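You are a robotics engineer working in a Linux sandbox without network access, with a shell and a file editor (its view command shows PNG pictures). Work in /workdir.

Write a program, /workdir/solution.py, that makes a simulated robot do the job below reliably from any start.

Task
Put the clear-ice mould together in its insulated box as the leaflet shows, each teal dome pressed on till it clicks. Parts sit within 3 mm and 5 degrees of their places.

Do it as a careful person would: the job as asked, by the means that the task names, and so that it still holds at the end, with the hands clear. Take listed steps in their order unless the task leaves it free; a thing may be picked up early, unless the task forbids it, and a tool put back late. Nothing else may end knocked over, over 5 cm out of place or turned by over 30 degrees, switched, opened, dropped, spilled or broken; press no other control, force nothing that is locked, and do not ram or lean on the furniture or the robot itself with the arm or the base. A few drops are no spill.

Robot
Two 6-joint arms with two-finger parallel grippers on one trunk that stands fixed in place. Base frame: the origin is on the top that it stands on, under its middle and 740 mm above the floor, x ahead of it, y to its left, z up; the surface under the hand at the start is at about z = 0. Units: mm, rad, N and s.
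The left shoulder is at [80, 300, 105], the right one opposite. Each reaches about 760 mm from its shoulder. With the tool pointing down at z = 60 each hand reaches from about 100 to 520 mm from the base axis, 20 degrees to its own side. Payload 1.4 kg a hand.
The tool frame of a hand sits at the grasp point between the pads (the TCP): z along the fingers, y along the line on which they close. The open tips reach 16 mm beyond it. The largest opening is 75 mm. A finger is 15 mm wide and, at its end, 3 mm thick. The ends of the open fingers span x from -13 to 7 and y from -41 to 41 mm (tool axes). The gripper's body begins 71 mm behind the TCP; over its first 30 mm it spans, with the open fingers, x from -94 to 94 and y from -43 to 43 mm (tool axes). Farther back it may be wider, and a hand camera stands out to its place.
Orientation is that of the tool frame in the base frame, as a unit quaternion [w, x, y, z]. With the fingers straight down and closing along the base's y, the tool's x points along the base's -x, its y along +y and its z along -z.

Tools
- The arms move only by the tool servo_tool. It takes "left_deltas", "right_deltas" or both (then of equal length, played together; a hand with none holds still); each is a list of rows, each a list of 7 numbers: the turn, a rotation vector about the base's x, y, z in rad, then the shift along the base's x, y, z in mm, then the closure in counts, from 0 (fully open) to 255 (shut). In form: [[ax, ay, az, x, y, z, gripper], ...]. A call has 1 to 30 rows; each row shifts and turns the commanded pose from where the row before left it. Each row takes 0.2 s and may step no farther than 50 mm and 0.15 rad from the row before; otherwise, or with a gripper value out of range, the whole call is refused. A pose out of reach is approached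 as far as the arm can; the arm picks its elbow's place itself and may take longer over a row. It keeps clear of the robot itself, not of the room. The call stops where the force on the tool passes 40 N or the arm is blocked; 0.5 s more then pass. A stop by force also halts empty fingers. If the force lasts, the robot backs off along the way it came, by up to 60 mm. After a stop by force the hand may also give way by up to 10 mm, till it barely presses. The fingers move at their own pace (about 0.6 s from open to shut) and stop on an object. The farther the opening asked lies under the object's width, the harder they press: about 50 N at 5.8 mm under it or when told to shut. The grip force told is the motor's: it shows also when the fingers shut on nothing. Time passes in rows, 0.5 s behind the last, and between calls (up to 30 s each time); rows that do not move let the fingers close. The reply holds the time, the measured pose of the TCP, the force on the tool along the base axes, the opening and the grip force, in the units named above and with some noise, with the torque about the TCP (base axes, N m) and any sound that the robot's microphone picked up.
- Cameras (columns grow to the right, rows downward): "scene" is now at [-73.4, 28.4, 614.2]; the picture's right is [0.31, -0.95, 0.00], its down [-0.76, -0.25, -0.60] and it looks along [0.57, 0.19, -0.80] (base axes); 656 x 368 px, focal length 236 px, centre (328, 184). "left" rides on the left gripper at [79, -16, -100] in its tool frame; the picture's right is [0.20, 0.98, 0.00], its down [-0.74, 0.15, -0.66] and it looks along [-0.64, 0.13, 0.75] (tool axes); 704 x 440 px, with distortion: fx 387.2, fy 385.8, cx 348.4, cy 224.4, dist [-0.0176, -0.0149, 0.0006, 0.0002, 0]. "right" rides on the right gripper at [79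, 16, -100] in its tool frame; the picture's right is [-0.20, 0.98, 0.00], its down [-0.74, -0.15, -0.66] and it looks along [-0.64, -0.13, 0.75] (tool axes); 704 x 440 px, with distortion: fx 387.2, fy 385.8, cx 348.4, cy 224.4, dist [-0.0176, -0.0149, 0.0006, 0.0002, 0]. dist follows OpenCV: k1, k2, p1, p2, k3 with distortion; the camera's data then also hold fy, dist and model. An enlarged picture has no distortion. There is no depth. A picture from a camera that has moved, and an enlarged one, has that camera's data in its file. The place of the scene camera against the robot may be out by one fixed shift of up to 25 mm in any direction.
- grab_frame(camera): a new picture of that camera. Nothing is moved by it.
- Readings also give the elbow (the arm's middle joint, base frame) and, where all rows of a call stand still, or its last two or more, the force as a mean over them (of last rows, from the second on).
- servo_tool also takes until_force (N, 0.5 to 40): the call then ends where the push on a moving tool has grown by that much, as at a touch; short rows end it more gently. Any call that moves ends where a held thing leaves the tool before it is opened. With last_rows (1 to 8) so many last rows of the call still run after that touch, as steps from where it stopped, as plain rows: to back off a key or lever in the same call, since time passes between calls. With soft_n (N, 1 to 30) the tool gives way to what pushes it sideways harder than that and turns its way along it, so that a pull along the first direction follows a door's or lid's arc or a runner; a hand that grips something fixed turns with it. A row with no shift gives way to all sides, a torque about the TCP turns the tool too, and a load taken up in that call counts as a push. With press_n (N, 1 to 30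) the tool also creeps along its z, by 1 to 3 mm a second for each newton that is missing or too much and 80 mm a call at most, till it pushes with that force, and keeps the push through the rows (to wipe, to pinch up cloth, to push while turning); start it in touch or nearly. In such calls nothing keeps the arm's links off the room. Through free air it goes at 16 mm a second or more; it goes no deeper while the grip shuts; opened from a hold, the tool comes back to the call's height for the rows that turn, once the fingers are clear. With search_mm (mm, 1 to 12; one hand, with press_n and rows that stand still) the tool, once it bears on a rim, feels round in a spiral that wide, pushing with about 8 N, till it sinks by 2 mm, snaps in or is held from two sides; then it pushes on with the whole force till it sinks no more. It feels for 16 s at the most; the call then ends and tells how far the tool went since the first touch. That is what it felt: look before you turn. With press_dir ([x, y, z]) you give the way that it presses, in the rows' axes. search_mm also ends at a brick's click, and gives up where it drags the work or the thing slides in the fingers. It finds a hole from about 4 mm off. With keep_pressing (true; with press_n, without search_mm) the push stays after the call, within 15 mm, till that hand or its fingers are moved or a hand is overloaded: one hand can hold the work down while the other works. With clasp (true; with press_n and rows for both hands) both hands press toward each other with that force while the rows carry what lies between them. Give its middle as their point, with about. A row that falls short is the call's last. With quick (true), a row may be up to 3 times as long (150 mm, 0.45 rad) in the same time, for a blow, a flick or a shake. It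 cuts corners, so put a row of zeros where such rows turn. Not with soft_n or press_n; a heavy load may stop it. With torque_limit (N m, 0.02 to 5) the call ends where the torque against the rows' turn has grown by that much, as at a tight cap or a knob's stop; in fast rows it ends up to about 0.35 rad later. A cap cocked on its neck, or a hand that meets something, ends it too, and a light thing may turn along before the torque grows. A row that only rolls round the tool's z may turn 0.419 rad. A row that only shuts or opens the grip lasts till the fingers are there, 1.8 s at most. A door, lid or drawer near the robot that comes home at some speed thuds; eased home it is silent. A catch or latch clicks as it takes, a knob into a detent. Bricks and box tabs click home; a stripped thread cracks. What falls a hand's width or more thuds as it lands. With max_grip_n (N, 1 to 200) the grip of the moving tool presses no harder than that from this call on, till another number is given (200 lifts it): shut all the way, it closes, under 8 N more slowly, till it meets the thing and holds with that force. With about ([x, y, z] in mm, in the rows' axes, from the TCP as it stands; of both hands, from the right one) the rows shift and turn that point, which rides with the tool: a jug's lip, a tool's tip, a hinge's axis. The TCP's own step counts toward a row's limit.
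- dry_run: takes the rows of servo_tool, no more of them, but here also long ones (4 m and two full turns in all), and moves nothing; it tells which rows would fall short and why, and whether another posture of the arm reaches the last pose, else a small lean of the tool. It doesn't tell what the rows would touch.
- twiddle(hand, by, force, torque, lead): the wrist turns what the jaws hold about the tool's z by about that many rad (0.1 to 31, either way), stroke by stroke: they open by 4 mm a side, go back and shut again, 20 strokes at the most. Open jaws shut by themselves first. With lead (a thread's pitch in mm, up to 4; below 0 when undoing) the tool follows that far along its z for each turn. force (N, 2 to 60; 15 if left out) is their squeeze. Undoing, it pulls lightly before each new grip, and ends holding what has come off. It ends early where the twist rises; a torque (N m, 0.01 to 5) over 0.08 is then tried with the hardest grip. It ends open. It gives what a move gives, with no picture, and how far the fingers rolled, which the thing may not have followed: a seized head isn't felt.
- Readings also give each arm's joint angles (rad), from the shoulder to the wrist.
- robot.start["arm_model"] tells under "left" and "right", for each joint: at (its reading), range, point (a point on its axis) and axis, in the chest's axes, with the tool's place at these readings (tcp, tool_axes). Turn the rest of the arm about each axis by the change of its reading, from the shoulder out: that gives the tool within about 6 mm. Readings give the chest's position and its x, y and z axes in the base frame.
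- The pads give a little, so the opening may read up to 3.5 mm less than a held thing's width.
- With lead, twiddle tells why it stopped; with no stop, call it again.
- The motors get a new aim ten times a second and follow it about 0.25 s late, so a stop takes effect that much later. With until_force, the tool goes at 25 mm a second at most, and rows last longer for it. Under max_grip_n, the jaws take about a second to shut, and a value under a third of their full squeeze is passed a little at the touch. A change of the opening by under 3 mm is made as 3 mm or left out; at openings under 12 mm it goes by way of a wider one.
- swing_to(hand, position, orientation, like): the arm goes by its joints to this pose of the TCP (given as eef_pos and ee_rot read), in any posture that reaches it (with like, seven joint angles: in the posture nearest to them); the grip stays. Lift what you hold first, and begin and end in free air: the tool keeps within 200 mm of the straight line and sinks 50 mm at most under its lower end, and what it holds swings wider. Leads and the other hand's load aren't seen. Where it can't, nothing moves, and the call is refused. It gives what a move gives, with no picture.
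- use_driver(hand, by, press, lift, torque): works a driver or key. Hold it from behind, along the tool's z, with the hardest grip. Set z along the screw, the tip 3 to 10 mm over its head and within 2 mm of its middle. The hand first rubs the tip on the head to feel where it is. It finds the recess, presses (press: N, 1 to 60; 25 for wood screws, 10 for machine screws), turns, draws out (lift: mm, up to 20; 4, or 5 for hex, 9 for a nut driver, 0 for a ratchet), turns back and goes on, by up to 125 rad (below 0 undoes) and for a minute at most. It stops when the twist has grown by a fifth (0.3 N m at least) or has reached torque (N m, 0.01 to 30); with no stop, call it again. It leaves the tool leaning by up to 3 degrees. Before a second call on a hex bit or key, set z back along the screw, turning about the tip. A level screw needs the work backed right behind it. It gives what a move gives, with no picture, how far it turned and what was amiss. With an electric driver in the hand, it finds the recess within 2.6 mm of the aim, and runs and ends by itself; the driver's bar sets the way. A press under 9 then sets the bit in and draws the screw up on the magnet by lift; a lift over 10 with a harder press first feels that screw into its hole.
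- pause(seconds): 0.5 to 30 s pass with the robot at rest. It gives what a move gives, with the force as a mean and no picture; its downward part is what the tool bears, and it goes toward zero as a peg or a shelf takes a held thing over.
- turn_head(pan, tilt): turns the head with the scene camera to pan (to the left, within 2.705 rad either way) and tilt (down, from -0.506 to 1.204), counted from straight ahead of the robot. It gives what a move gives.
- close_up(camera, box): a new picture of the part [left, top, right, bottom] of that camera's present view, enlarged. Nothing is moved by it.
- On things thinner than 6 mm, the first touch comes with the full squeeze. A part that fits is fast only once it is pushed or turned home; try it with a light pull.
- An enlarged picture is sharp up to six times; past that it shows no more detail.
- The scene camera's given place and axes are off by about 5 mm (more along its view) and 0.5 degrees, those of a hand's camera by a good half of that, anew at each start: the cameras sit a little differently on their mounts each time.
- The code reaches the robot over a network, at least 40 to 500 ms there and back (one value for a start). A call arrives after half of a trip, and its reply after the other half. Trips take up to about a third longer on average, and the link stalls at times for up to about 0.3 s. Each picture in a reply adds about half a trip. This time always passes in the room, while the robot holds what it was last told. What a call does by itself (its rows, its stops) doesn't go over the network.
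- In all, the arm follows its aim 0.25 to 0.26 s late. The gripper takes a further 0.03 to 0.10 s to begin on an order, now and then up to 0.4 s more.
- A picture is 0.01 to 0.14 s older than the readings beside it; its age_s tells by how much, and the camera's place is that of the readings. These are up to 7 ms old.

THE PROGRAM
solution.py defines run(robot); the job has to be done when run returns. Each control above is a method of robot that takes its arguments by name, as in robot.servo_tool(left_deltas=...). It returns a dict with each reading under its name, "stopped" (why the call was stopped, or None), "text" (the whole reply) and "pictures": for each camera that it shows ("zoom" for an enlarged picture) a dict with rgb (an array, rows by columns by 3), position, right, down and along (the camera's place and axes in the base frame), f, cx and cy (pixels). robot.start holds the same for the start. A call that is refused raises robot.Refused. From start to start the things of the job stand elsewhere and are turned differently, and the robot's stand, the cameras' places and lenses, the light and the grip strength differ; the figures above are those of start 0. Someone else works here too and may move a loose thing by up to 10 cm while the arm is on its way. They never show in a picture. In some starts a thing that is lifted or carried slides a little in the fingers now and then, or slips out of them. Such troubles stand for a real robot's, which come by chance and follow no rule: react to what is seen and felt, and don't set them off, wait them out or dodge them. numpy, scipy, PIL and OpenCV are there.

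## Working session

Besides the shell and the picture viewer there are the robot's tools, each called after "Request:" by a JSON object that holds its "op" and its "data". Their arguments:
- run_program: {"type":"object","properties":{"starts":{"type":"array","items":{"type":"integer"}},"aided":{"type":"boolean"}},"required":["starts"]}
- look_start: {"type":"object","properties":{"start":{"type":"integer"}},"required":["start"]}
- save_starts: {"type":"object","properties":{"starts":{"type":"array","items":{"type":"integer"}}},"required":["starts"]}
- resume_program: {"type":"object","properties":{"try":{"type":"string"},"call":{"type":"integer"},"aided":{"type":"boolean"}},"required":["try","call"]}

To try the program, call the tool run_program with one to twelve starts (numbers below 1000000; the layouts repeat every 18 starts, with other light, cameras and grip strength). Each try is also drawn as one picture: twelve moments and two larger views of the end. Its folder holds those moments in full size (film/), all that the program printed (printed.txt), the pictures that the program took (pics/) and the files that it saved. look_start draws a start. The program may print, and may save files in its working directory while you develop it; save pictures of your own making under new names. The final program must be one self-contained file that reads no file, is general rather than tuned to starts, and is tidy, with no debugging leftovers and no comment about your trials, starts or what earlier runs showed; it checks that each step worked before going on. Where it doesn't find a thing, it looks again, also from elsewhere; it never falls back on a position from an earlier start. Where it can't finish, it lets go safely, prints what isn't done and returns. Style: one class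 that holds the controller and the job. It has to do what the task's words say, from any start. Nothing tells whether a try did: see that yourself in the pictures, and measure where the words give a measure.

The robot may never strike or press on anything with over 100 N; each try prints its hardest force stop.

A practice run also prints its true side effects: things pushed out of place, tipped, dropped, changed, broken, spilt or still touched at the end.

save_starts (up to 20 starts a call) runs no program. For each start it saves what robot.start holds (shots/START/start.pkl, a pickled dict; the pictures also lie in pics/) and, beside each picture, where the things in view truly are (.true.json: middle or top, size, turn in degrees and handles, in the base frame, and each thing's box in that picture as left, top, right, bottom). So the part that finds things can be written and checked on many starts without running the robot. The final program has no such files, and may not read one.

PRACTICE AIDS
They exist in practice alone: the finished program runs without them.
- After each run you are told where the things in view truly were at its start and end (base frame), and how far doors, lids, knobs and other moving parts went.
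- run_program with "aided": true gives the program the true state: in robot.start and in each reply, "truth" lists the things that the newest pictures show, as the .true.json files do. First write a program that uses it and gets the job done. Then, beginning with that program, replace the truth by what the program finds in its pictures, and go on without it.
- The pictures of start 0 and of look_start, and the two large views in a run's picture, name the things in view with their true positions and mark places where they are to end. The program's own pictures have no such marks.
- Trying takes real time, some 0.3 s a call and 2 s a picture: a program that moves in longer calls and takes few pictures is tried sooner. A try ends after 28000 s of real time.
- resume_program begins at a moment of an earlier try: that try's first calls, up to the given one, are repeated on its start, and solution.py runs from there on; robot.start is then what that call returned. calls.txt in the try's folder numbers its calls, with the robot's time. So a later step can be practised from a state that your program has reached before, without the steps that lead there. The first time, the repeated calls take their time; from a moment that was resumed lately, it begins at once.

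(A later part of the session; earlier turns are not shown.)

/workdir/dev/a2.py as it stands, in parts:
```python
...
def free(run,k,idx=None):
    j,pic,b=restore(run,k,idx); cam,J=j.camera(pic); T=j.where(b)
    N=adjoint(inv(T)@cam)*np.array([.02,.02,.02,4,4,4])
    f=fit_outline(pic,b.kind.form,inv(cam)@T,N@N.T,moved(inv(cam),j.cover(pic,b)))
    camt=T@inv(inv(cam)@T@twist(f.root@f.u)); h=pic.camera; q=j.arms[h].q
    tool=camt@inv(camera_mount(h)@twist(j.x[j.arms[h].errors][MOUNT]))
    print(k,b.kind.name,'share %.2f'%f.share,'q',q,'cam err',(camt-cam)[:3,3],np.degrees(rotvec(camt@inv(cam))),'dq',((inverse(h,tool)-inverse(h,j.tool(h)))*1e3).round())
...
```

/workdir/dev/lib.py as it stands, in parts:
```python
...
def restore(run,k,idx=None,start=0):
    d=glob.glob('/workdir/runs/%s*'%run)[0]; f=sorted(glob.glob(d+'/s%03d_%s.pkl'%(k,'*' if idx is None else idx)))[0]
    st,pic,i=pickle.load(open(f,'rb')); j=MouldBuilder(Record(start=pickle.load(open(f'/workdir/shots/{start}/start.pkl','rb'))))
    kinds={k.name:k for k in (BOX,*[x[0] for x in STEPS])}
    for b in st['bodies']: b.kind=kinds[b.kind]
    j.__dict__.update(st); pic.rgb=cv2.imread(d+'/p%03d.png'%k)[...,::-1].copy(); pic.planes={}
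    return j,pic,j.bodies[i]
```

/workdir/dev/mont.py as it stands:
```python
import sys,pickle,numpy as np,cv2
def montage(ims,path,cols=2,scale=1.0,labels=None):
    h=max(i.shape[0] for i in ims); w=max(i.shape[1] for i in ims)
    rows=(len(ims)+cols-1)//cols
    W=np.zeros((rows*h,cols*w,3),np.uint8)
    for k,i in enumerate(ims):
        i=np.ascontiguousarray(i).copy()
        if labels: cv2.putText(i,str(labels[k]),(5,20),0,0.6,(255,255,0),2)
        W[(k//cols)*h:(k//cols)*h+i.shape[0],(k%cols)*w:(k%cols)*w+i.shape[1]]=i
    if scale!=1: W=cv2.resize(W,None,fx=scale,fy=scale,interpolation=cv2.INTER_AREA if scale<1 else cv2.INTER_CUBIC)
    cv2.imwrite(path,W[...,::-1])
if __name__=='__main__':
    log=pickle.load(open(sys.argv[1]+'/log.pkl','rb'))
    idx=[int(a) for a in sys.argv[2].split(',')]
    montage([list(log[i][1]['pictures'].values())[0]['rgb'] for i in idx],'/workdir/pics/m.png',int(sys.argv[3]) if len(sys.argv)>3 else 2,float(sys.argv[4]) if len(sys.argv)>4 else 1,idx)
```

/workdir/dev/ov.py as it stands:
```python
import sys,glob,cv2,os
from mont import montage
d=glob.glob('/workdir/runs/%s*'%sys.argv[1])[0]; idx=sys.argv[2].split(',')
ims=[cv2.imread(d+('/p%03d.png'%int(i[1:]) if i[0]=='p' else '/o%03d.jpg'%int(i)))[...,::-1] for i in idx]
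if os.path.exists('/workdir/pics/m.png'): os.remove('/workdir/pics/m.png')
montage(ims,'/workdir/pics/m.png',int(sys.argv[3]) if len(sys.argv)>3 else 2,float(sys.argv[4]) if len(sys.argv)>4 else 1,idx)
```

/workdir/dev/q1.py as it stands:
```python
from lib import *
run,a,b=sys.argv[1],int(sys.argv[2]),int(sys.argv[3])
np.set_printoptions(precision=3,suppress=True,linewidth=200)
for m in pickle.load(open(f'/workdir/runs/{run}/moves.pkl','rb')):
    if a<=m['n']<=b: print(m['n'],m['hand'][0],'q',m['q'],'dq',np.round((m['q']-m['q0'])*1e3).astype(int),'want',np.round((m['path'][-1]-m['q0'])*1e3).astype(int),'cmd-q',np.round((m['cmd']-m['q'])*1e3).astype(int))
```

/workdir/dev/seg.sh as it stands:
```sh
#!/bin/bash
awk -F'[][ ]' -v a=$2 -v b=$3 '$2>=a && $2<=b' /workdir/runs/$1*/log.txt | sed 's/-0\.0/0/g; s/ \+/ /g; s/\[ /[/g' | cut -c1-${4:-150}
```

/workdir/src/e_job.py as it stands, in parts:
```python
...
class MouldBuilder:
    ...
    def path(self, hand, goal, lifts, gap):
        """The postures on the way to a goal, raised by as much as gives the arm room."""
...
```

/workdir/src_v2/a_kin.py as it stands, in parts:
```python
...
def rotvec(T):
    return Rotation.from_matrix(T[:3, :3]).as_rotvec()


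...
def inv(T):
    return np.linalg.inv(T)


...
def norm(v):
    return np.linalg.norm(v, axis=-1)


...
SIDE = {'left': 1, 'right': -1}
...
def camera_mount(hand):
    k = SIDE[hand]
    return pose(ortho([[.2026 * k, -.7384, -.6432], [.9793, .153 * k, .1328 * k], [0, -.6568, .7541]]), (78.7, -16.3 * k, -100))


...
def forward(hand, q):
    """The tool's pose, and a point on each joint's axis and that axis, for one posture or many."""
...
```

```bash
cd /workdir; dev/seg.sh 013_start7 384 402 170 | sed 's/ d \[[^]]*\]//' | grep -v "move\|left box" | head -40; echo; dev/seg.sh 013_start7 470 562 170 | sed 's/ d \[[^]]*\]//' | grep -v "right box\|right deck\| z " | head -120
```

```text
[384 630] o137 scene box OK share 0.71 hits 80 u2 2.4 [0. 0.1 -0.1] (414.8 150.5 0.6|0.0 0.1 89.9)
[384 630] o137 scene deck OK share 0.83 hits 248 u2 1.1 [-0.1 -0. 0.1] (413.9 151.0 72.7|-0.3 0.1 89.8)
[384 630] o137 scene cup OK share 0.67 hits 115 u2 6.8 [-1.1 -0.3 0.8] (414.4 229.4 59.3|-0.2 -0.1 -42.2)
[384 630] SEATED True (0.4 0 -0.2|0.2)
[384 630] PLAN dome left tilt 18 grip [0. 0. 11.] cost 3.2 (283.3 -141.8 -0.1|0 0 0.0) -> (414.4 229.5 87.3|0.0 0.1 89.9)
[386 637] o138 left dome OK share 0.89 hits 110 u2 1.4 [-0.3 0.1 1.3] (283.0 -141.4 0.1|0 0 0.0)
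[388 640] o139 left dome OK share 0.90 hits 114 u2 0.6 [-0.4 0.2 0.7] (282.5 -141.1 0.2|-0.1 0 0.0)
[393 648] TAKE_HOLD True
[397 656] o140 left deck OK share 0.78 hits 112 u2 2.7 [-0.1 -0.1 0. ] (414.0 150.9 72.7|-0.3 0.1 89.8)
[397 656] o140 left cup OK share 0.58 hits 59 u2 1.0 [0.2 0.3 -0.2] (414.5 229.4 59.2|-0.2 -0.1 -42.2)
[397 656] o140 left dome held OK share 0.65 hits 77 u2 0.7 [0.6 -0.7 1. ] (410.6 228.5 118.1|-2.0 -0.8 54.0)
[399 658] o141 left deck OK share 0.81 hits 130 u2 1.8 [-0. -0.3 -0.2] (414.0 150.9 72.7|-0.3 0.1 89.8)
[399 658] o141 left cup FAIL share 0.47 hits 38 u2 0.5 [0.1 0.2 -0.1] 
[399 658] o141 left dome held FAIL share 0.50 hits 59 u2 0.1 [-0. 0. -0.] 
[400 658] o142 left deck OK share 0.80 hits 128 u2 1.0 [-0. -0.1 -0.1] (414.0 150.9 72.7|-0.3 0.1 89.8)
[400 658] o142 left cup FAIL share 0.47 hits 38 u2 0.5 [0.1 0.1 -0.1] 
[400 658] o142 left dome held FAIL share 0.48 hits 58 u2 0.0 [-0. 0. 0.] 
[401 658] o143 left deck OK share 0.81 hits 129 u2 0.6 [-0. -0.1 -0. ] (414.0 150.9 72.7|-0.4 0.1 89.8)
[401 658] o143 left cup FAIL share 0.49 hits 39 u2 0.5 [0.1 0.1 -0.1] 
[401 658] o143 left dome held FAIL share 0.50 hits 60 u2 0.0 [-0.1 0.1 0. ] 
[402 658] o144 left deck OK share 0.81 hits 129 u2 0.6 [-0. -0.1 -0. ] (414.0 150.9 72.7|-0.4 0.1 89.8)
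[402 658] o144 left cup FAIL share 0.49 hits 39 u2 0.3 [0.1 0.1 -0.1] 
[402 658] o144 left dome held FAIL share 0.48 hits 58 u2 0.0 [-0.1 0.1 -0. ] 
[402 658] PUT False

[470 763] o160 scene box OK share 0.70 hits 50 u2 1.2 [0. 0. -0.1] (414.7 150.5 0.5|0.0 0.1 89.9)
[470 763] o160 scene deck FAIL share 0.48 hits 90 u2 2.9 [-0.1 -0. 0.2] 
[470 763] o160 scene cup FAIL share 0.29 hits 7 u2 0.0 [-0. 0. 0.] 
[470 763] o160 scene dome OK share 0.76 hits 53 u2 0.2 [0.1 -0.1 -0. ] (416.1 150.6 87.4|-0.3 -0.1 42.1)
[470 763] SEATED True (-0.6 -2.2 0.4|0.3)
[470 763] PLAN dome right tilt 42 grip [0. 0. 11.] cost 6.4 (534.2 -187.1 -0.1|0 0 0.0) -> (414.8 71.7 86.5|0.0 0.1 89.9)
[473 774] o161 right dome OK share 0.88 hits 98 u2 1.4 [-3.1 -4.4 1.5] (533.1 -188.0 0|-0.1 0 0.0)
[475 776] o162 right dome OK share 0.92 hits 122 u2 0.3 [-0.1 -0.9 0.5] (532.8 -188.7 0|-0.1 0 0.0)
[478 782] TAKE_HOLD True
[479 783] move r 4 (532.8 -189.0 15.3|-0.4 0.1 -0.1) e [-0.8 -0.3 -3.3] eq [-1 5 4 -4 1 0] F [0 0 -2] gap 57.0 
[480 785] move r 4 (508.9 -194.0 67.5|-0.3 -0.2 -0.1) e [-0.2 0.7 1.3] eq [2 -1 -4 6 0 2] F [0 0 -2] gap 57.0 
[481 791] move r 26 (417.8 62.2 116.8|-1.2 -0.3 89.7) e [0.9 -1.7 -1.8] eq [-2 3 0 4 -4 5] F [-2 -2 0] gap 57.0 
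[482 791] o163 right cup FAIL share 0.15 hits 23 u2 0.3 [-0.2 -0. 0.2] 
[482 791] o163 right dome held OK share 0.91 hits 95 u2 0.2 [-0.1 0. 0.5] (415.5 60.2 117.2|-1.9 -0.4 90.1)
[483 794] move r 6 (415.3 68.8 93.9|-0.4 0.1 89.8) e [0.5 -2.4 -5.5] eq [-3 13 -6 13 -4 5] F [0 -1 0] gap 57.0 
[484 795] move r 1 (415.6 70.6 97.0|-0.5 -0.6 90.0) e [1.4 -1.5 -2.3] eq [-3 6 -4 4 -4 0] F [0 -1 -2] gap 57.0 
[485 796] move r 1 (415.4 70.9 98.0|-0.3 -0.9 90.1) e [0.6 -0.9 -1.5] eq [-2 4 -2 3 0 1] F [1 -1 -1] gap 57.0 
[486 798] move r 1 (414.2 70.1 97.1|0.1 -0.8 90.1) e [-0.8 -1.6 -1.4] eq [-1 1 1 7 -1 1] F [-2 -1 0] gap 57.0 
[487 799] move r 1 (413.8 70.8 98.3|0.1 -1.0 90.2) e [-0.9 -0.7 -1.5] eq [0 3 -1 7 -1 -1] F [1 0 -1] gap 57.0 
[488 800] move r 1 (416.0 72.6 98.5|-0.4 -1.4 90.2) e [1.2 1. -0.1] eq [0 1 0 -7 0 -2] F [0 0 1] gap 57.0 
[489 800] o164 right cup FAIL share 0.11 hits 13 u2 0.0 [-0. -0. 0.] 
[489 800] o164 right dome held OK share 0.88 hits 91 u2 0.7 [0.1 -0. -0.1] (415.8 74.0 97.9|-0.5 -1.6 90.4)
[490 802] move r 1 (414.2 72.2 97.2|-0.1 -1.2 90.3) e [-0.2 -0.1 0.2] eq [0 0 0 1 2 2] F [0 0 -1] gap 57.0 
[491 803] move r 1 (413.0 70.6 97.7|0.1 -0.9 90.3) e [-1.6 -1.1 -0.9] eq [0 2 -2 11 2 0] F [1 1 1] gap 57.0 
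[492 804] move r 1 (415.2 72.7 97.6|-0.4 -1.3 90.3) e [0.3 1. -0.6] eq [1 1 2 -6 1 -2] F [-1 0 0] gap 57.0 
[493 805] move r 1 (414.8 71.6 96.7|-0.3 -1.0 90.2) e [-0.1 -0.3 -0.4] eq [0 0 0 1 0 0] F [0 1 0] gap 57.0 
[494 806] move r 1 (414.2 70.9 97.5|-0.2 -0.9 90.2) e [-0.6 -0.7 -1.4] eq [0 3 -1 6 0 0] F [0 1 -1] gap 57.0 
[495 808] move r 1 (414.1 71.2 96.9|-0.2 -0.9 90.2) e [-1. -0.1 -1. ] eq [1 1 1 3 -1 -1] F [-2 -1 -1] gap 57.0 
[496 808] o165 right cup FAIL share 0.13 hits 13 u2 0.2 [-0.1 -0. 0.1] 
[496 808] o165 right dome held OK share 0.82 hits 84 u2 0.1 [0. 0. -0.] (415.1 71.2 96.8|-0.4 -0.9 90.2)
[497 809] move r 1 (414.1 70.1 97.8|-0.1 -0.8 90.1) e [-0.5 -1.4 -1.1] eq [-1 3 -3 9 -1 0] F [0 0 -1] gap 57.0 
[498 810] move r 1 (414.2 70.3 97.3|-0.2 -0.8 90.1) e [-0.6 -1.1 -1.3] eq [0 1 0 5 -4 -1] F [-1 0 0] gap 57.0 
[499 812] move r 1 (416.1 72.0 100.4|-0.7 -1.2 90.2) e [1.1 0.4 2.5] eq [0 1 -11 4 -4 -1] F [0 0 0] gap 57.0 
[500 813] move r 1 (415.9 72.3 100.7|-0.6 -1.3 90.2) e [0.6 0.5 0.3] eq [0 0 0 -3 0 1] F [0 0 1] gap 57.0 
[501 814] move r 1 (414.3 71.2 100.1|-0.4 -1.0 90.2) e [-0.9 -0.4 -0.5] eq [1 -1 1 3 -3 1] F [-1 0 0] gap 57.0 
[502 815] move r 1 (414.3 71.2 100.0|-0.4 -1.0 90.2) e [-0.5 -0.5 -0.3] eq [0 0 0 3 -1 -1] F [-2 -1 0] gap 57.0 
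[503 815] o166 right cup FAIL share 0.13 hits 15 u2 0.0 [0. -0. -0.] 
[503 815] o166 right dome held OK share 0.86 hits 89 u2 0.1 [0. 0. -0.] (414.5 71.3 100.3|-0.5 -1.1 90.2)
[504 817] move r 1 (414.2 71.6 100.4|-0.4 -1.1 90.2) e [-0.6 -0. -0.1] eq [1 0 0 2 0 -1] F [-2 -1 -2] gap 57.0 
[505 818] move r 1 (414.3 71.7 100.5|-0.4 -1.1 90.2) e [-0.5 -0. 0.1] eq [0 0 0 2 2 -1] F [-2 -2 -1] gap 57.0 
[506 819] move r 1 (414.6 71.5 100.7|-0.5 -1.1 90.2) e [-0.2 -0.2 0.2] eq [-1 0 -1 2 2 0] F [-1 0 -1] gap 57.0 
[507 819] o167 right cup FAIL share 0.15 hits 18 u2 0.0 [0. -0. -0.] 
[507 819] o167 right dome held OK share 0.86 hits 88 u2 0.0 [-0. 0. -0.] (414.6 71.6 100.7|-0.5 -1.1 90.2)
[508 822] move r 5 (412.7 72.4 90.8|0.8 -0.6 90.3) e [-1.7 1. 2.4] eq [1 -4 0 2 9 -1] F [-4 -2 0] gap 57.0 
[509 823] move r 1 (412.6 72.6 90.6|0.9 -0.6 90.4) e [-0. 0.2 3.1] eq [0 -4 -4 3 0 0] F [-2 -1 1] gap 57.0 
[510 824] move r 1 (412.7 72.5 90.4|1.1 -0.6 90.3) e [0.2 -0.2 2.9] eq [-1 -2 -6 5 2 0] F [-3 -2 1] gap 57.0 
[510 824] LOWER True
[510 824] PUT True
[511 825] move r 1 (412.9 72.3 88.1|1.5 0 90.3) e [0.5 -0.2 5.5] eq [1 -3 -18 15 -6 0] F [-1 -2 9] gap 57.0 push 6
[512 826] move r 1 (411.9 73.1 86.4|1.8 -0.5 90.5) e [-0.2 0.4 4.2] eq [-1 -5 -5 4 7 1] F [0 -1 14] gap 57.0 push 9
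[513 827] move r 1 (412.4 72.5 85.6|1.8 -0.4 90.4) e [0.5 -0.5 3.3] eq [-3 -5 -2 2 5 1] F [-2 -1 19] gap 57.0 push 12
[514 828] move r 1 (411.9 72.3 84.5|1.9 -0.3 90.6) e [-0.7 0.2 2. ] eq [0 -2 -4 6 5 7] F [-4 -2 18] gap 56.6 push 15
[515 830] move r 1 (411.5 71.1 82.0|2.2 0.0 90.5) e [-0.9 -1.1 -0.5] eq [-1 0 2 6 3 7] F [-4 -2 22] gap 56.6 push 18
[516 831] move r 1 (411.9 70.6 82.8|2.1 0.1 90.4) e [-0.4 -1.6 0.3] eq [-2 -1 0 8 1 7] F [-2 -2 21] gap 56.6 push 20
[517 832] move r 1 (410.6 70.4 80.9|2.0 0.7 90.5) e [-2.6 -0.8 -1.6] eq [5 -1 3 10 -9 7] F [-2 -2 23] gap 56.6 push 23
[518 833] move r 1 (410.8 70.0 79.3|2.3 1.0 90.5) e [-0.9 -2.4 -3.3] eq [1 9 -9 20 -11 7] F [-4 -2 23] gap 56.6 push 26
[519 835] move r 1 (412.1 72.9 87.7|1.4 -0.2 90.7) e [0.8 2.8 9.7] eq [0 -15 -5 -7 11 3] F [-2 -1 3] gap 56.6 push 4
[519 835] PRESS False
[522 839] LET_GO None
[522 839] PLAN dome right tilt 32 grip [0. 0. 11.] cost 7.1 (412.1 72.9 87.7|1.4 -0.2 90.7) -> (414.7 71.7 86.5|0.0 0.1 89.9)
[524 849] o168 right dome OK share 0.82 hits 108 u2 1.6 [1. -4.6 1. ] (415.6 73.7 88.3|1.3 -1.0 90.7)
[526 851] o169 right dome OK share 0.87 hits 113 u2 2.1 [-1.1 -0.6 1.7] (415.9 72.5 89.0|1.2 -1.0 90.7)
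[530 858] TAKE_HOLD True
[531 860] move r 4 (415.3 72.2 108.0|1.1 -1.2 90.8) e [-0.3 0. 0.1] eq [1 -4 7 -5 0 0] F [-2 -3 -1] gap 57.7 
[532 861] move r 4 (399.9 67.5 155.3|1.6 -1.4 90.4) e [1.4 0.1 -1.2] eq [-5 0 6 -7 8 -1] F [-2 -3 -2] gap 57.7 
[533 863] move r 5 (408.9 71.3 109.9|0.2 -0.3 77.9) e [0.3 -0.8 -8.7] eq [-4 11 11 -5 7 2] F [-2 -2 -1] gap 57.7 
[534 863] o170 right cup FAIL share 0.33 hits 37 u2 1.2 [-0.4 0.3 0.5] 
[534 863] o170 right dome held OK share 0.69 hits 87 u2 0.4 [-0. -0.1 0.9] (406.9 71.2 111.5|-0.9 0.2 77.8)
[535 866] move r 4 (411.9 73.3 95.0|-0.4 -0.5 78.0) e [-0.9 -0.4 -3.2] eq [2 5 2 3 -3 -1] F [1 4 0] gap 57.7 
[536 867] move r 1 (413.4 73.8 98.6|-1.1 -0.9 78.0) e [-0.8 1.4 -0.9] eq [1 0 2 -3 7 -1] F [0 0 -1] gap 57.7 
[537 868] move r 1 (414.6 72.5 98.2|-1.4 -0.6 77.8) e [0. 0.4 -0.9] eq [0 1 2 -2 2 -2] F [-1 -1 -1] gap 57.7 
[538 869] move r 1 (414.8 72.5 98.3|-1.5 -0.6 77.8) e [0. 0.6 0.1] eq [0 1 -2 -1 1 0] F [1 0 0] gap 57.7 
[539 870] move r 1 (414.7 72.6 98.2|-1.5 -0.6 77.8) e [-0.1 0.6 -0.1] eq [0 0 0 -2 2 -1] F [0 -1 0] gap 57.7 
[540 872] move r 1 (414.8 72.6 98.3|-1.6 -0.6 77.8) e [-0.1 0.6 0.1] eq [0 0 0 -2 1 -1] F [0 -1 0] gap 57.7 
[541 872] o171 right cup FAIL share 0.30 hits 30 u2 0.6 [-0. 0.2 -0. ] 
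[541 872] o171 right dome held OK share 0.71 hits 91 u2 0.2 [-0. 0.1 0. ] (415.4 72.1 98.8|-2.1 -0.3 77.7)
[542 873] move r 1 (413.6 69.7 98.1|-1.8 0.2 77.7) e [-1.3 -2.2 -0.6] eq [0 -1 1 10 -1 0] F [-2 -3 -2] gap 57.7 
[543 874] move r 1 (414.5 71.4 98.9|-2.0 -0.1 77.7) e [-0.2 -0.1 0.4] eq [1 0 -2 2 -2 1] F [0 0 1] gap 57.7 
[544 874] o172 right cup FAIL share 0.30 hits 29 u2 0.3 [-0.1 0.1 0.1] 
[544 874] o172 right dome held OK share 0.72 hits 92 u2 0.1 [-0. 0.1 0. ] (414.5 71.2 98.8|-2.2 0.0 77.7)
[545 876] move r 1 (416.2 74.0 100.0|-2.5 -0.6 77.7) e [1.2 1.9 1. ] eq [1 0 -2 -8 0 0] F [1 2 0] gap 57.7 
[546 877] move r 1 (415.6 72.3 99.3|-2.3 -0.3 77.7) e [0.6 0.1 -0.1] eq [-1 0 1 -3 1 -1] F [1 1 1] gap 57.7 
[547 878] move r 1 (414.6 70.9 98.7|-2.1 0.0 77.7) e [-0.3 -0.9 -0.3] eq [0 0 0 4 -2 0] F [0 0 -1] gap 57.7 
[548 880] move r 1 (414.5 72.0 99.9|-2.0 -0.3 77.8) e [-0.3 0.3 1.1] eq [0 0 -4 3 3 1] F [-2 -2 -2] gap 57.7 
[549 880] o173 right cup FAIL share 0.34 hits 33 u2 0.5 [-0.1 0.2 0.2] 
[549 880] o173 right dome held OK share 0.70 hits 90 u2 0.1 [-0. 0. 0.] (414.6 71.7 99.9|-2.2 -0.1 77.7)
[550 882] move r 4 (414.8 71.7 91.2|-1.8 0.9 77.7) e [0.3 0. 2.6] eq [0 -5 -1 0 -2 0] F [-2 -3 1] gap 57.7 
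[551 883] move r 1 (414.9 71.8 91.0|-1.8 0.9 77.7) e [0.1 0.1 3.5] eq [0 -7 -1 0 0 0] F [-1 -2 3] gap 57.7 
[552 884] move r 1 (414.8 72.2 90.8|-1.8 0.9 77.8) e [-0.2 0.5 3.2] eq [1 -7 1 -2 0 0] F [-1 -3 2] gap 57.7 
[552 884] LOWER True
[552 884] PUT True
[553 885] move r 1 (414.3 72.5 88.0|-1.6 1.3 77.9) e [-0.9 0.7 5.2] eq [2 -7 -7 5 2 2] F [-1 -1 11] gap 57.7 push 6
[554 887] move r 1 (415.1 71.9 86.3|-1.9 1.5 77.8) e [-0.5 0.6 3.5] eq [4 -7 1 -2 -7 2] F [-3 -4 14] gap 57.7 push 9
[555 888] move r 1 (414.4 71.6 85.5|-1.7 1.7 77.9) e [-1.2 0.3 2.7] eq [3 -4 -2 3 -3 2] F [-3 -2 16] gap 57.7 push 12
[556 889] !! servo_tool None heard: snap
[556 889] move r 1 (414.2 72.0 84.0|-1.5 1.8 77.9) e [-1.4 0.7 1.2] eq [4 0 -4 5 -2 2] F [-4 -2 18] gap 57.4 push 15
[557 890] move r 1 (415.0 72.0 87.4|-2.0 1.5 77.7) e [0.7 -0. 4.3] eq [1 -7 -2 0 -7 -3] F [-1 0 7] gap 57.4 push 4
[557 890] PRESS True
[560 895] LET_GO None
[561 895] o174 right cup FAIL share 0.10 hits 4 u2 0.0 [0. -0. -0.] 
[561 895] o174 right dome OK share 0.80 hits 107 u2 12.1 [4.5 -1. 5.5] (416.8 75.7 92.4|0.1 -0.6 77.8)
[562 895] o175 scene box OK share 0.72 hits 58 u2 0.4 [0. 0. -0.] (414.4 150.3 0.5|0.0 0.1 89.8)
[562 895] o175 scene deck FAIL share 0.43 hits 49 u2 0.4 [-0. 0. 0.1] 
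[562 895] o175 scene cup FAIL share 0.17 hits 9 u2 0.0 [-0. 0. -0.] 
[562 895] o175 scene dome FAIL share 0.00 hits 0 u2 0.0 [-0. -0. -0.] 
[562 895] SEATED False (4.3 -2.3 5.9|0.7)
[562 895] PLAN dome right tilt 31 grip [0. 0. 11.] cost 8.9 (416.8 75.7 92.4|0.1 -0.6 77.8) -> (414.5 71.4 86.5|0.0 0.1 89.8)
```

```bash
cd /workdir/dev; python3 ov.py 013_start7 141,160,163,170,174,175 2 1
```

```text
(no output)
```

View /workdir/pics/m.png

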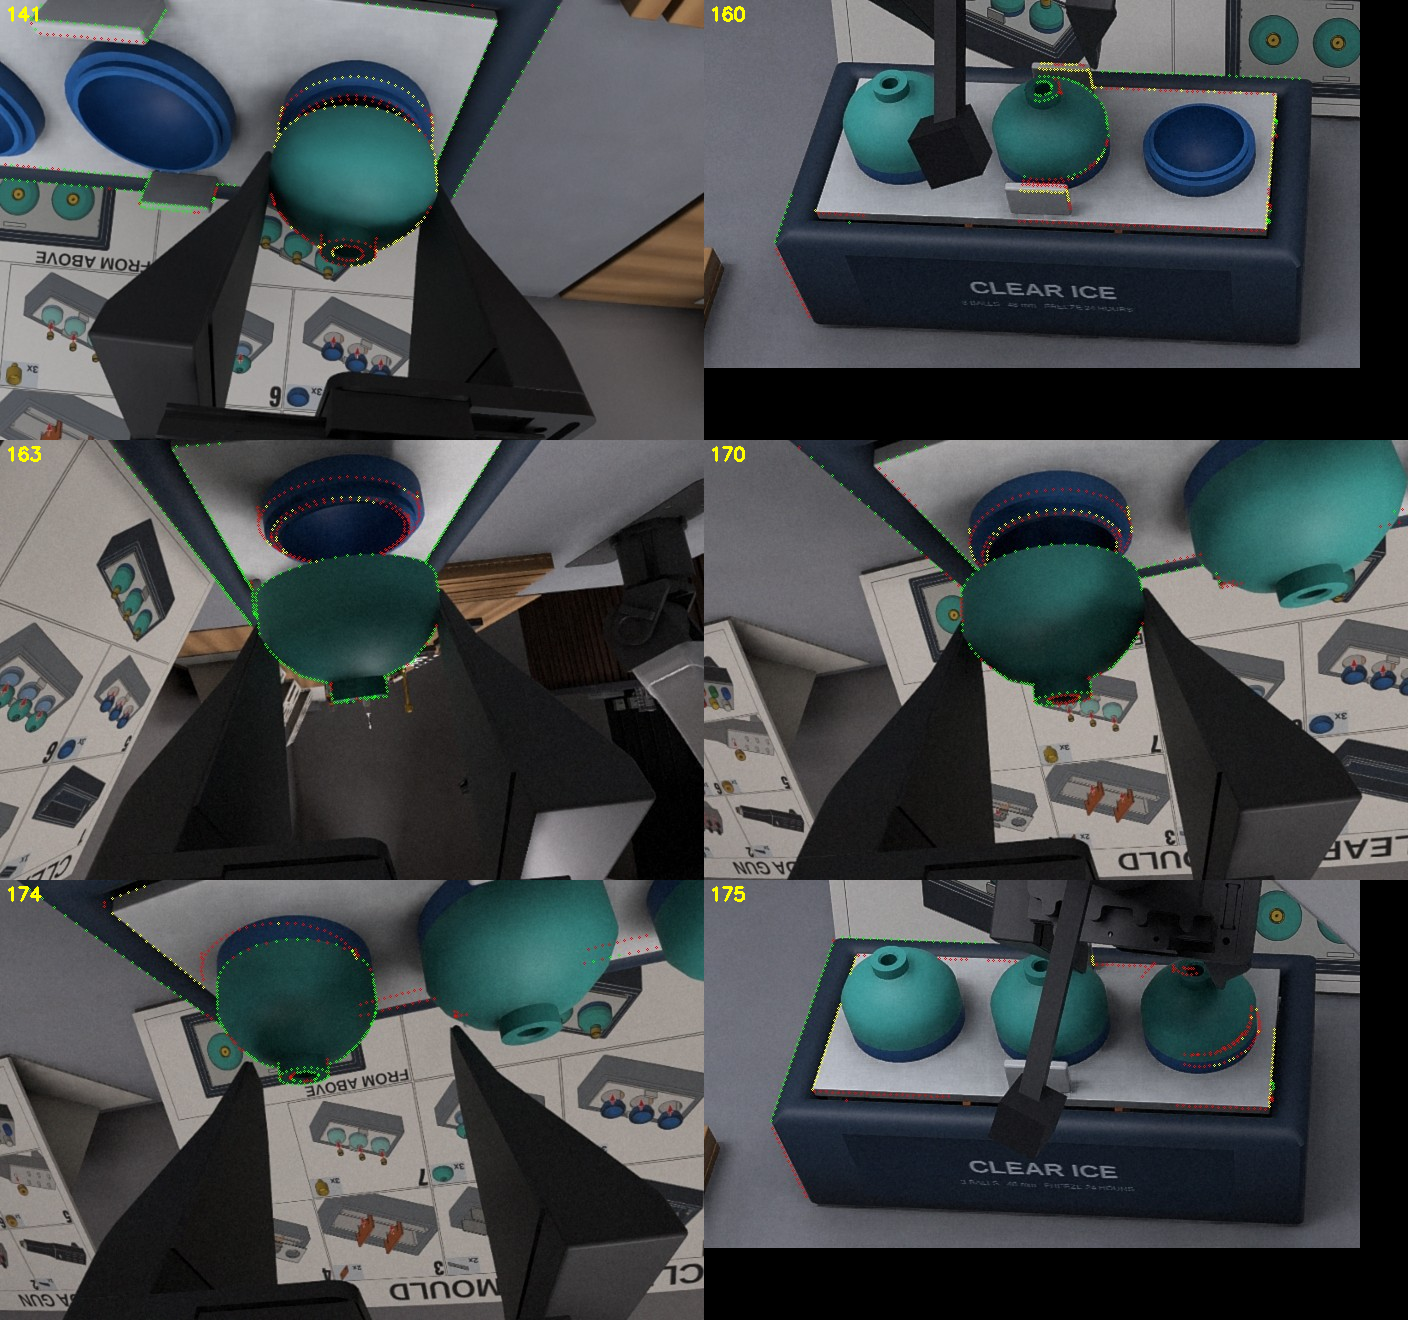

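```bash
cd /workdir/dev; cat > q4.py <<'E'
from lib import *
out=[]
for d in sorted(glob.glob('/workdir/runs/013_*')):
    seen=set()
    for f in sorted(glob.glob(d+'/s[0-9]*.pkl')):
        k=int(os.path.basename(f)[1:].split('_')[0])
        if k in seen or k>260: continue
        seen.add(k); st,pic,i=pickle.load(open(f,'rb'))
        if pic.camera=='scene' or pic.f[0]>400: continue
        q=st['arms'][pic.camera].q; D=inv(forward(pic.camera,q)[0]@camera_mount(pic.camera))@pic.told
        out.append((d[-2:].strip('t'),k,pic.camera,np.r_[rotvec(D)*1e3,D[:3,3]],q[2]))
for run in sorted({o[0] for o in out}):
  for h in SIDE:
    o=[x for x in out if x[0]==run and x[2]==h]; v=np.array([x[3] for x in o]); m=np.median(v,0); e=v-m
    big=[(x[1],round(norm(a[:3]),1),round(norm(a[3:]),1),round(x[4],2)) for x,a in zip(o,e) if norm(a[3:])>1 or norm(a[:3])>4]
    print(run,h[0],len(o),'sd',np.median(abs(e),0)*1.5,' '.join('%d:%.0fmr,%.1fmm,j3=%.1f'%b for b in big[:8]),len(big))
E
python3 q4.py; grep -n "o174\|o176" ../runs/013_start7/log.txt | cut -c1-170; ./seg.sh 013_start7 558 560
```

```text
0 l 45 sd [0.94 0.65 0.84 0.56 0.22 0.38] 30:3mr,1.2mm,j3=-0.9 39:2mr,1.3mm,j3=-0.7 66:1mr,1.1mm,j3=-0.7 3
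0 r 8 sd [0.91 0.59 0.7  0.55 0.31 0.48] 71:1mr,1.4mm,j3=-0.4 72:2mr,1.0mm,j3=-0.8 2
1 l 49 sd [0.91 0.72 0.76 0.45 0.28 0.4 ] 37:2mr,1.1mm,j3=-0.6 40:6mr,0.6mm,j3=-0.8 50:3mr,2.0mm,j3=-0.5 53:4mr,0.9mm,j3=-0.6 118:6mr,1.1mm,j3=-0.2 5
1 r 47 sd [0.84 0.81 0.87 0.62 0.2  0.31] 74:2mr,1.1mm,j3=-0.4 76:1mr,1.0mm,j3=-0.3 85:2mr,1.1mm,j3=0.5 86:3mr,1.2mm,j3=0.7 113:6mr,0.4mm,j3=-0.9 133:3mr,1.1mm,j3=-0.4 134:5mr,2.1mm,j3=-0.3 135:5mr,0.5mm,j3=-0.3 10
11 l 43 sd [1.36 0.68 0.69 0.21 0.24 0.43] 28:4mr,0.5mm,j3=-0.9 1
11 r 85 sd [0.57 0.66 0.57 0.2  0.13 0.32] 109:1mr,1.0mm,j3=-0.5 166:2mr,1.3mm,j3=0.8 167:3mr,1.2mm,j3=0.9 3
12 l 105 sd [1.27 1.09 1.22 0.48 0.29 0.33] 26:4mr,1.1mm,j3=-0.6 40:4mr,1.0mm,j3=-0.1 86:3mr,1.1mm,j3=-0.2 120:4mr,1.4mm,j3=0.5 121:3mr,1.1mm,j3=0.6 127:3mr,1.1mm,j3=0.6 128:4mr,1.3mm,j3=0.7 129:3mr,1.4mm,j3=0.5 9
12 r 0 sd nan  0
13 l 66 sd [0.76 0.73 0.63 0.64 0.18 0.21] 28:1mr,1.0mm,j3=-0.5 68:1mr,1.1mm,j3=-0.6 87:1mr,1.0mm,j3=-0.3 3
13 r 42 sd [0.63 0.65 0.66 0.61 0.25 0.27] 90:1mr,1.1mm,j3=0.1 91:2mr,1.3mm,j3=0.2 99:1mr,1.1mm,j3=-0.7 100:1mr,1.1mm,j3=-0.6 101:1mr,1.1mm,j3=-0.6 104:2mr,1.3mm,j3=0.8 105:1mr,1.1mm,j3=1.0 114:2mr,1.1mm,j3=-1.0 8
15 l 50 sd [1.32 0.75 0.87 0.24 0.26 0.39] 29:4mr,0.7mm,j3=-0.7 41:4mr,0.6mm,j3=0.6 2
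15 r 51 sd [0.79 0.76 0.9  0.18 0.19 0.36] 84:3mr,1.0mm,j3=-0.8 86:6mr,1.1mm,j3=-1.2 93:4mr,0.7mm,j3=-1.1 100:6mr,0.9mm,j3=-1.2 126:5mr,1.2mm,j3=-0.7 128:4mr,0.7mm,j3=0.8 6
17 l 46 sd [1.45 0.74 0.98 0.72 0.18 0.33] 23:2mr,1.0mm,j3=-0.5 25:2mr,1.1mm,j3=-0.4 28:2mr,1.1mm,j3=-0.5 62:4mr,1.1mm,j3=0.0 64:4mr,1.5mm,j3=0.0 65:3mr,1.1mm,j3=0.0 66:3mr,1.0mm,j3=0.0 67:5mr,1.3mm,j3=-0.3 8
17 r 9 sd [0.68 0.69 0.75 0.46 0.15 0.23]  0
2 l 110 sd [0.58 0.71 0.92 0.45 0.19 0.3 ] 34:2mr,1.0mm,j3=-0.4 37:1mr,1.1mm,j3=-0.4 66:3mr,1.1mm,j3=-0.2 67:4mr,1.5mm,j3=-0.5 82:1mr,1.0mm,j3=0.6 85:1mr,1.3mm,j3=-0.1 86:1mr,1.1mm,j3=0.0 132:1mr,1.4mm,j3=-0.9 26
2 r 39 sd [0.98 0.94 0.45 0.46 0.17 0.32] 71:2mr,1.1mm,j3=-0.6 72:1mr,1.0mm,j3=-0.5 101:5mr,0.5mm,j3=-1.1 127:2mr,1.9mm,j3=0.7 128:5mr,1.8mm,j3=0.9 5
4 l 80 sd [0.72 0.58 0.64 0.23 0.2  0.4 ] 34:1mr,1.0mm,j3=-0.1 57:2mr,1.0mm,j3=0.6 95:1mr,1.2mm,j3=-0.5 96:2mr,1.2mm,j3=-0.3 97:2mr,1.2mm,j3=-0.2 98:1mr,1.1mm,j3=-0.2 100:2mr,1.1mm,j3=-0.5 113:2mr,1.2mm,j3=0.5 9
4 r 1 sd [0. 0. 0. 0. 0. 0.]  0
6 l 8 sd [0.3  0.8  0.66 0.79 0.22 0.63] 22:2mr,1.1mm,j3=0.4 23:0mr,1.1mm,j3=0.6 29:4mr,1.2mm,j3=-1.1 3
6 r 2 sd [0.13 0.36 0.55 0.35 0.24 0.08]  0
7 l 83 sd [0.88 0.59 0.81 0.23 0.18 0.25] 130:1mr,1.0mm,j3=-0.6 1
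7 r 50 sd [0.86 0.64 0.63 0.48 0.21 0.19] 163:2mr,1.3mm,j3=-0.6 183:3mr,1.1mm,j3=-0.6 2
9 l 57 sd [0.87 0.6  0.75 0.3  0.35 0.48] 145:1mr,1.0mm,j3=0.0 1
9 r 27 sd [0.76 0.84 0.56 0.53 0.22 0.13] 188:1mr,1.3mm,j3=0.7 189:2mr,1.6mm,j3=0.8 190:0mr,1.6mm,j3=-0.5 191:1mr,1.7mm,j3=-0.4 192:1mr,1.7mm,j3=-0.4 193:2mr,1.4mm,j3=-0.7 6
1156:[561 895]   o174 right box  OK share 0.61 hits 28 u2 2.4 d [0.1 0.1 0. ] [-1.4  0.4  0.1] (414.6 150.5 0.5|0.0 0.1 89.9)
1157:[561 895]   o174 right deck  FAIL share 0.43 hits 22 u2 0.3 d [0. 0. 0.] [ 0.1 -0.3 -0. ] 
1158:[561 895]   o174 right cup  FAIL share 0.10 hits 4 u2 0.0 d [ 0. -0. -0.] [ 0. -0. -0.] 
1159:[561 895]   o174 right dome  OK share 0.80 hits 107 u2 12.1 d [ 2.2 -2.1  0.1] [ 4.5 -1.   5.5] (416.8 75.7 92.4|0.1 -0.6 77.8)
1167:[564 904]   o176 right dome  OK share 0.84 hits 95 u2 12.4 d [-0.   0.4 -0. ] [-3.8  1.9 -4. ] (414.7 73.2 91.5|-0.0 -0.5 77.8)
[558 892] move r 3 z 106.6 e [-0.8 -0.8 -0.4] eq [-1 -3 6 0 4 0] F [0 -1 -1] gap 67.3 
[559 894] move r 4 z 132.4 e [0. 0.7 1.8] eq [1 0 -6 3 0 -4] F [-3 -3 -1] gap 67.3 
[560 895] move r 3 z 140.6 e [15.3 21.9 -31.4] eq [-1 14 125 -166 1 0] F [-1 -2 0] gap 67.3 
[560 895] LET_GO None
numpy/_core/fromnumeric.py:3860: RuntimeWarning: Mean of empty slice.
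  return _methods._mean(a, axis=axis, dtype=dtype,
numpy/_core/_methods.py:144: RuntimeWarning: invalid value encountered in scalar divide
  ret = ret.dtype.type(ret / rcount)
```

```bash
cd /workdir/dev; python3 q1.py 013_start7 557 565; python3 q1.py 013_start6 55 64; python3 - <<'E'
import json,glob
fs=sorted(glob.glob('/workdir/runs/013_start7/pics/*.json')); print(len(fs),fs[:3])
for f in fs:
    if f.split('/')[-1].startswith('561'): print(f,json.load(open(f)))
E
sed -n 557,565p ../runs/013_start7/calls.txt
```

```text
557 r q [ 0.926  0.761 -0.697 -0.414 -0.494 -0.956] dq [ 1 -7 -2  0 -7 -3] want [0 0 0 0 0 0] cmd-q [-1 28 15 23 27  3]
558 r q [ 0.925  0.758 -0.691 -0.414 -0.49  -0.956] dq [-1 -3  6  0  4  0] want [0 0 0 0 0 0] cmd-q [ 1  0 -9  0 -4  0]
559 r q [ 0.939  0.773 -0.818 -0.298 -0.494 -0.974] dq [  14   15 -127  115   -4  -18] want [  13   15 -121  113   -4  -14] cmd-q [  5  21 -11   9 -11  -5]
560 r q [ 0.965  0.965 -1.206 -0.108 -0.502 -1.   ] dq [  26  192 -388  190   -8  -26] want [  27  177 -512  356   -9  -26] cmd-q [  6   7  -2  61 -12  -9]
563 r q [ 0.791  0.586 -0.68  -0.453  0.126  0.099] dq [-174 -379  526 -345  628 1099] want [-180 -380  516 -343  631 1104] cmd-q [ -9  18   1 -10  14  14]
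565 r q [ 0.785  0.574 -0.498 -0.622  0.122  0.108] dq [  -6  -13  182 -169   -4    9] want [  -5  -18  193 -183   -2    3] cmd-q [ -6 -29  23 -26  -9   7]
55 l q [-0.506  0.694 -0.622 -0.475 -0.471 -1.014] dq [ 0 12  0  0 -1  0] want [0 6 0 0 0 0] cmd-q [ 0 20 -3  0  1  0]
56 l q [-0.497  0.736 -0.611 -0.494 -0.484 -1.021] dq [  9  42  11 -19 -13  -7] want [ 10  46   7 -17 -26  -6] cmd-q [  7  24   5 -11 -24  -8]
57 l q [-0.487  0.766 -0.562 -0.543 -0.506 -1.021] dq [ 10  30  49 -49 -22   0] want [ 10  32  47 -55 -27  -2] cmd-q [  6  24   9 -17 -17   0]
58 l q [-0.49   0.764 -0.564 -0.541 -0.506 -1.021] dq [-2 -2 -2  2  0  0] want [0 0 0 0 0 0] cmd-q [ 2 -1 -1 -2  0  0]
59 l q [-0.49   0.767 -0.672 -0.443 -0.506 -1.021] dq [   0    3 -108   98    0    0] want [   0   11 -114  103    0    0] cmd-q [  0  29 -23  17   0   0]
60 l q [-0.49   0.889 -1.061 -0.164 -0.506 -1.021] dq [   1  122 -390  279    0    0] want [   0  106 -369  272    0    0] cmd-q [-1  9  0  8  0  0]
64 l q [ 1.048 -0.346  0.244 -0.245  0.005  0.   ] dq [ 1538 -1235  1306   -81   511  1021] want [ 1540 -1239  1311   -86   506  1021] cmd-q [  7   2  17 -17   5   7]
270 ['/workdir/runs/013_start7/pics/000_left.json', '/workdir/runs/013_start7/pics/000_right.json', '/workdir/runs/013_start7/pics/000_scene.json']
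557 890.2 s servo_tool
558 891.7 s servo_tool
559 893.5 s servo_tool
560 895.0 s servo_tool
561 895.2 s grab_frame
562 896.0 s close_up
563 904.3 s servo_tool
564 904.5 s grab_frame
565 906.9 s servo_tool
```

```bash
cd /workdir/dev; cat > q5.py <<'E'
from lib import *
for run,k in (('013_start7',174),('013_start6',29),('013_start6',28)):
    j,pic,b=restore(run,k)
    for f in sorted(glob.glob('/workdir/runs/%s/pics/*.json'%run)):
        d=json.load(open(f))
        if norm(np.array(d['position'])-pic.told[:3,3])<.01: print(f,{k:v for k,v in d.items() if k not in('right','down','along','dist')})
    h=pic.camera; q=j.arms[h].q; D=inv(forward(h,q)[0]@camera_mount(h))@pic.told; print(q,np.r_[rotvec(D)*1e3,D[:3,3]])
E
python3 q5.py; cat a2.py | head -30
```

```text
/workdir/runs/013_start7/pics/614_right.json {'position': [274.9, 128.0, 179.7], 'f': 387.2, 'cx': 348.4, 'cy': 224.4, 'fy': 385.8, 'model': 'radial', 'age_s': 0.03}
[ 0.97  0.96 -1.21 -0.11 -0.5  -1.  ] [-1.81  0.48  0.64 -0.28  0.15 -0.92]
/workdir/runs/013_start6/pics/075_left.json {'position': [472.9, 139.3, 176.8], 'f': 387.2, 'cx': 348.4, 'cy': 224.4, 'fy': 385.8, 'model': 'radial', 'age_s': 0.127}
[-0.49  0.89 -1.06 -0.16 -0.51 -1.02] [ 2.17 -1.17 -4.98 -0.73 -1.53 -0.92]
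/workdir/runs/013_start6/pics/065_left.json {'position': [464.9, 139.7, 171.4], 'f': 387.2, 'cx': 348.4, 'cy': 224.4, 'fy': 385.8, 'model': 'radial', 'age_s': 0.126}
[-0.51  0.66 -0.63 -0.47 -0.47 -1.02] [-1.21  1.08 -1.44 -0.3  -0.63 -1.01]
from lib import *
def free(run,k,idx=None):
    j,pic,b=restore(run,k,idx); cam,J=j.camera(pic); T=j.where(b)
    N=adjoint(inv(T)@cam)*np.array([.02,.02,.02,4,4,4])
    f=fit_outline(pic,b.kind.form,inv(cam)@T,N@N.T,moved(inv(cam),j.cover(pic,b)))
    camt=T@inv(inv(cam)@T@twist(f.root@f.u)); h=pic.camera; q=j.arms[h].q
    tool=camt@inv(camera_mount(h)@twist(j.x[j.arms[h].errors][MOUNT]))
    print(k,b.kind.name,'share %.2f'%f.share,'q',q,'cam err',(camt-cam)[:3,3],np.degrees(rotvec(camt@inv(cam))),'dq',((inverse(h,tool)-inverse(h,j.tool(h)))*1e3).round())
if __name__=='__main__':
    for k in (25,27,28,29): free('013_start6',k,102)
    for m in pickle.load(open('/workdir/runs/013_start6/moves.pkl','rb')):
        if 52<=m['n']<=60: print(m['n'],m['q'],((m['q']-m['q0'])*1e3).round(),((m['cmd']-m['q'])*1e3).round())
```

```bash
cd /workdir/dev; python3 - <<'E'
from a2 import *
np.set_printoptions(precision=2,suppress=True,linewidth=200)
for k in (25,27,28,29): free('013_start6',k,102)
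for k in (170,173,174,176): 
    try: free('013_start7',k,102)
    except Exception as e: print(k,e)
E
./seg.sh 013_start6 48 64 200
```

```text
25 box share 0.96 q [-0.49  0.67 -0.72 -0.38 -0.47 -1.04] cam err [-2.15 -1.48 -0.47] [0.05 0.58 0.3 ] dq [-4.  2. -2.  4. -0. 11.]
27 box share 0.98 q [-0.51  0.66 -0.63 -0.48 -0.47 -1.01] cam err [-0.75 -0.27 -0.47] [-0.07  0.37  0.37] dq [ 0.  3. -4.  2. -1.  8.]
28 box share 0.92 q [-0.51  0.66 -0.63 -0.47 -0.47 -1.02] cam err [-1.98  1.86 -2.97] [-0.81  0.39  0.67] dq [  7. -18.  40. -28. -13.  12.]
29 box share 0.78 q [-0.49  0.89 -1.06 -0.16 -0.51 -1.02] cam err [-3.99  1.9  -8.22] [ 1.03  1.94 -0.08] dq [-1. 18.  0. 20.  1. -1.]
170 box share 0.89 q [ 0.94  0.75 -0.77 -0.33 -0.49 -0.97] cam err [-0.52  0.65 -1.58] [-0.4  -0.53 -0.72] dq [  4.  -3.   8.   1. -16. -14.]
173 box share 0.94 q [ 0.92  0.73 -0.69 -0.42 -0.48 -0.96] cam err [-0.16  0.11 -0.46] [-0.29 -0.18 -0.15] dq [ 2.  2. -3.  5. -7. -3.]
174 box share 0.73 q [ 0.97  0.96 -1.21 -0.11 -0.5  -1.  ] cam err [-1.57  0.75 -3.83] [-0.72  0.12 -0.35] dq [  5.   7.   0.   9.  -9. -10.]
176 list index out of range
[48 81] move l 1 (493.4 2.8 82.7|5.8 -1.1 -90.0) e [0.9 0.7 0. ] eq [2 0 0 -1 1 -1] F [2 0 0] gap 3.1 
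[49 81] o026 scene box OK share 0.89 hits 304 u2 0.8 d [0. 0. -0.] [0. 0.2 0.2] (461.0 2.7 0.6|0.0 0.2 90.0)
[49 81] o026 scene long baffle held OK share 0.93 hits 304 u2 2.6 d [0.2 0. -0. ] [0.4 1. -1.1] (494.4 2.5 81.8|5.9 -1.1 -90.1)
[50 81] o027 left box OK share 0.96 hits 229 u2 3.3 d [-0.1 0.1 -0.2] [0.1 -0.3 -0.2] (461.0 2.8 0.6|0.0 0.2 90.0)
[50 81] o027 left long baffle held OK share 0.75 hits 104 u2 0.5 d [-0.1 0. 0. ] [-0. -0.1 0. ] (494.2 2.5 82.0|5.9 -1.0 -89.9)
[51 83] move l 1 (491.8 3.9 80.6|5.3 -0.7 -89.8) e [-0.9 1.1 -1.2] eq [0 0 2 4 3 3] F [0 1 -2] gap 3.1 
[52 84] move l 1 (492.6 3.1 81.0|5.5 -0.8 -90.0) e [0. 0.2 -0.2] eq [-1 1 -2 2 3 -1] F [1 -1 0] gap 3.1 
[53 84] o028 left box OK share 0.91 hits 230 u2 3.8 d [-0. -0. -0.1] [0.1 -0. -0.7] (461.0 2.8 0.6|0.0 0.2 90.0)
[53 84] o028 left long baffle held OK share 0.81 hits 111 u2 0.3 d [-0. 0. 0.] [-0. -0. 0.] (492.7 3.0 81.6|5.5 -0.8 -89.9)
[54 86] move l 5 (491.6 3.3 70.3|4.4 -0.2 -89.8) e [-0.4 0. 2.3] eq [0 -7 4 -2 0 2] F [-1 0 0] gap 3.1 
[55 87] move l 1 (491.1 3.7 64.5|3.7 0.1 -89.8) e [0. 0.1 -3. ] eq [0 6 0 0 -1 0] F [-2 2 -1] gap 3.1 
[56 89] move l 8 (491.8 3.8 42.0|1.9 0.5 -90.0) e [0.3 1.4 -0.1] eq [-2 -4 4 -1 13 -1] F [0 1 0] gap 3.1 
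[57 92] move l 9 (490.7 4.3 16.5|-0.2 0.2 -89.9) e [-1.1 1.2 0. ] eq [0 -2 2 5 5 2] F [-1 1 0] gap 3.1 
[57 92] LOWER True
[57 92] PUT True
[58 93] move l 3 z 69.7 e [-0.6 -1.1 1.3] eq [-2 -2 -2 2 0 0] F [2 -1 0] gap 14.2 
[59 95] move l 4 z 96.4 e [-0.1 -0.2 2.3] eq [0 -8 6 -5 0 0] F [-4 2 -2] gap 14.2 
[60 96] move l 3 z 137.1 e [1.6 -0.7 -2.7] eq [0 17 -20 7 0 -1] F [-3 2 -2] gap 14.2 
[60 96] LET_GO None
[61 96] o029 left box FAIL share 0.39 hits 88 u2 2.2 d [-0.2 0.2 -0.1] [-0.7 -1.3 0.3] 
[61 96] o029 left long baffle OK share 0.61 hits 111 u2 13.5 d [-1.9 -0.6 0.1] [-1. 8.1 5.4] (495.0 4.7 20.3|-2.3 -0.3 -90.0)
[62 96] o030 scene box OK share 0.86 hits 324 u2 0.4 d [0. 0. -0.] [-0. 0.1 0.1] (459.2 2.4 0.6|0.0 0.2 89.8)
[62 96] o030 scene long baffle FAIL share 0.42 hits 139 u2 14.8 d [-0.6 0. -0.2] [1.8 -3.1 -4.6] 
[62 96] SEATED False (2.4 -4.7 3.8|2.3)
[64 105] move l 30 z 192.5 e [-0.4 0.2 0.6] eq [-2 4 -6 5 5 0] F [0 -1 0] gap 14.2 
```

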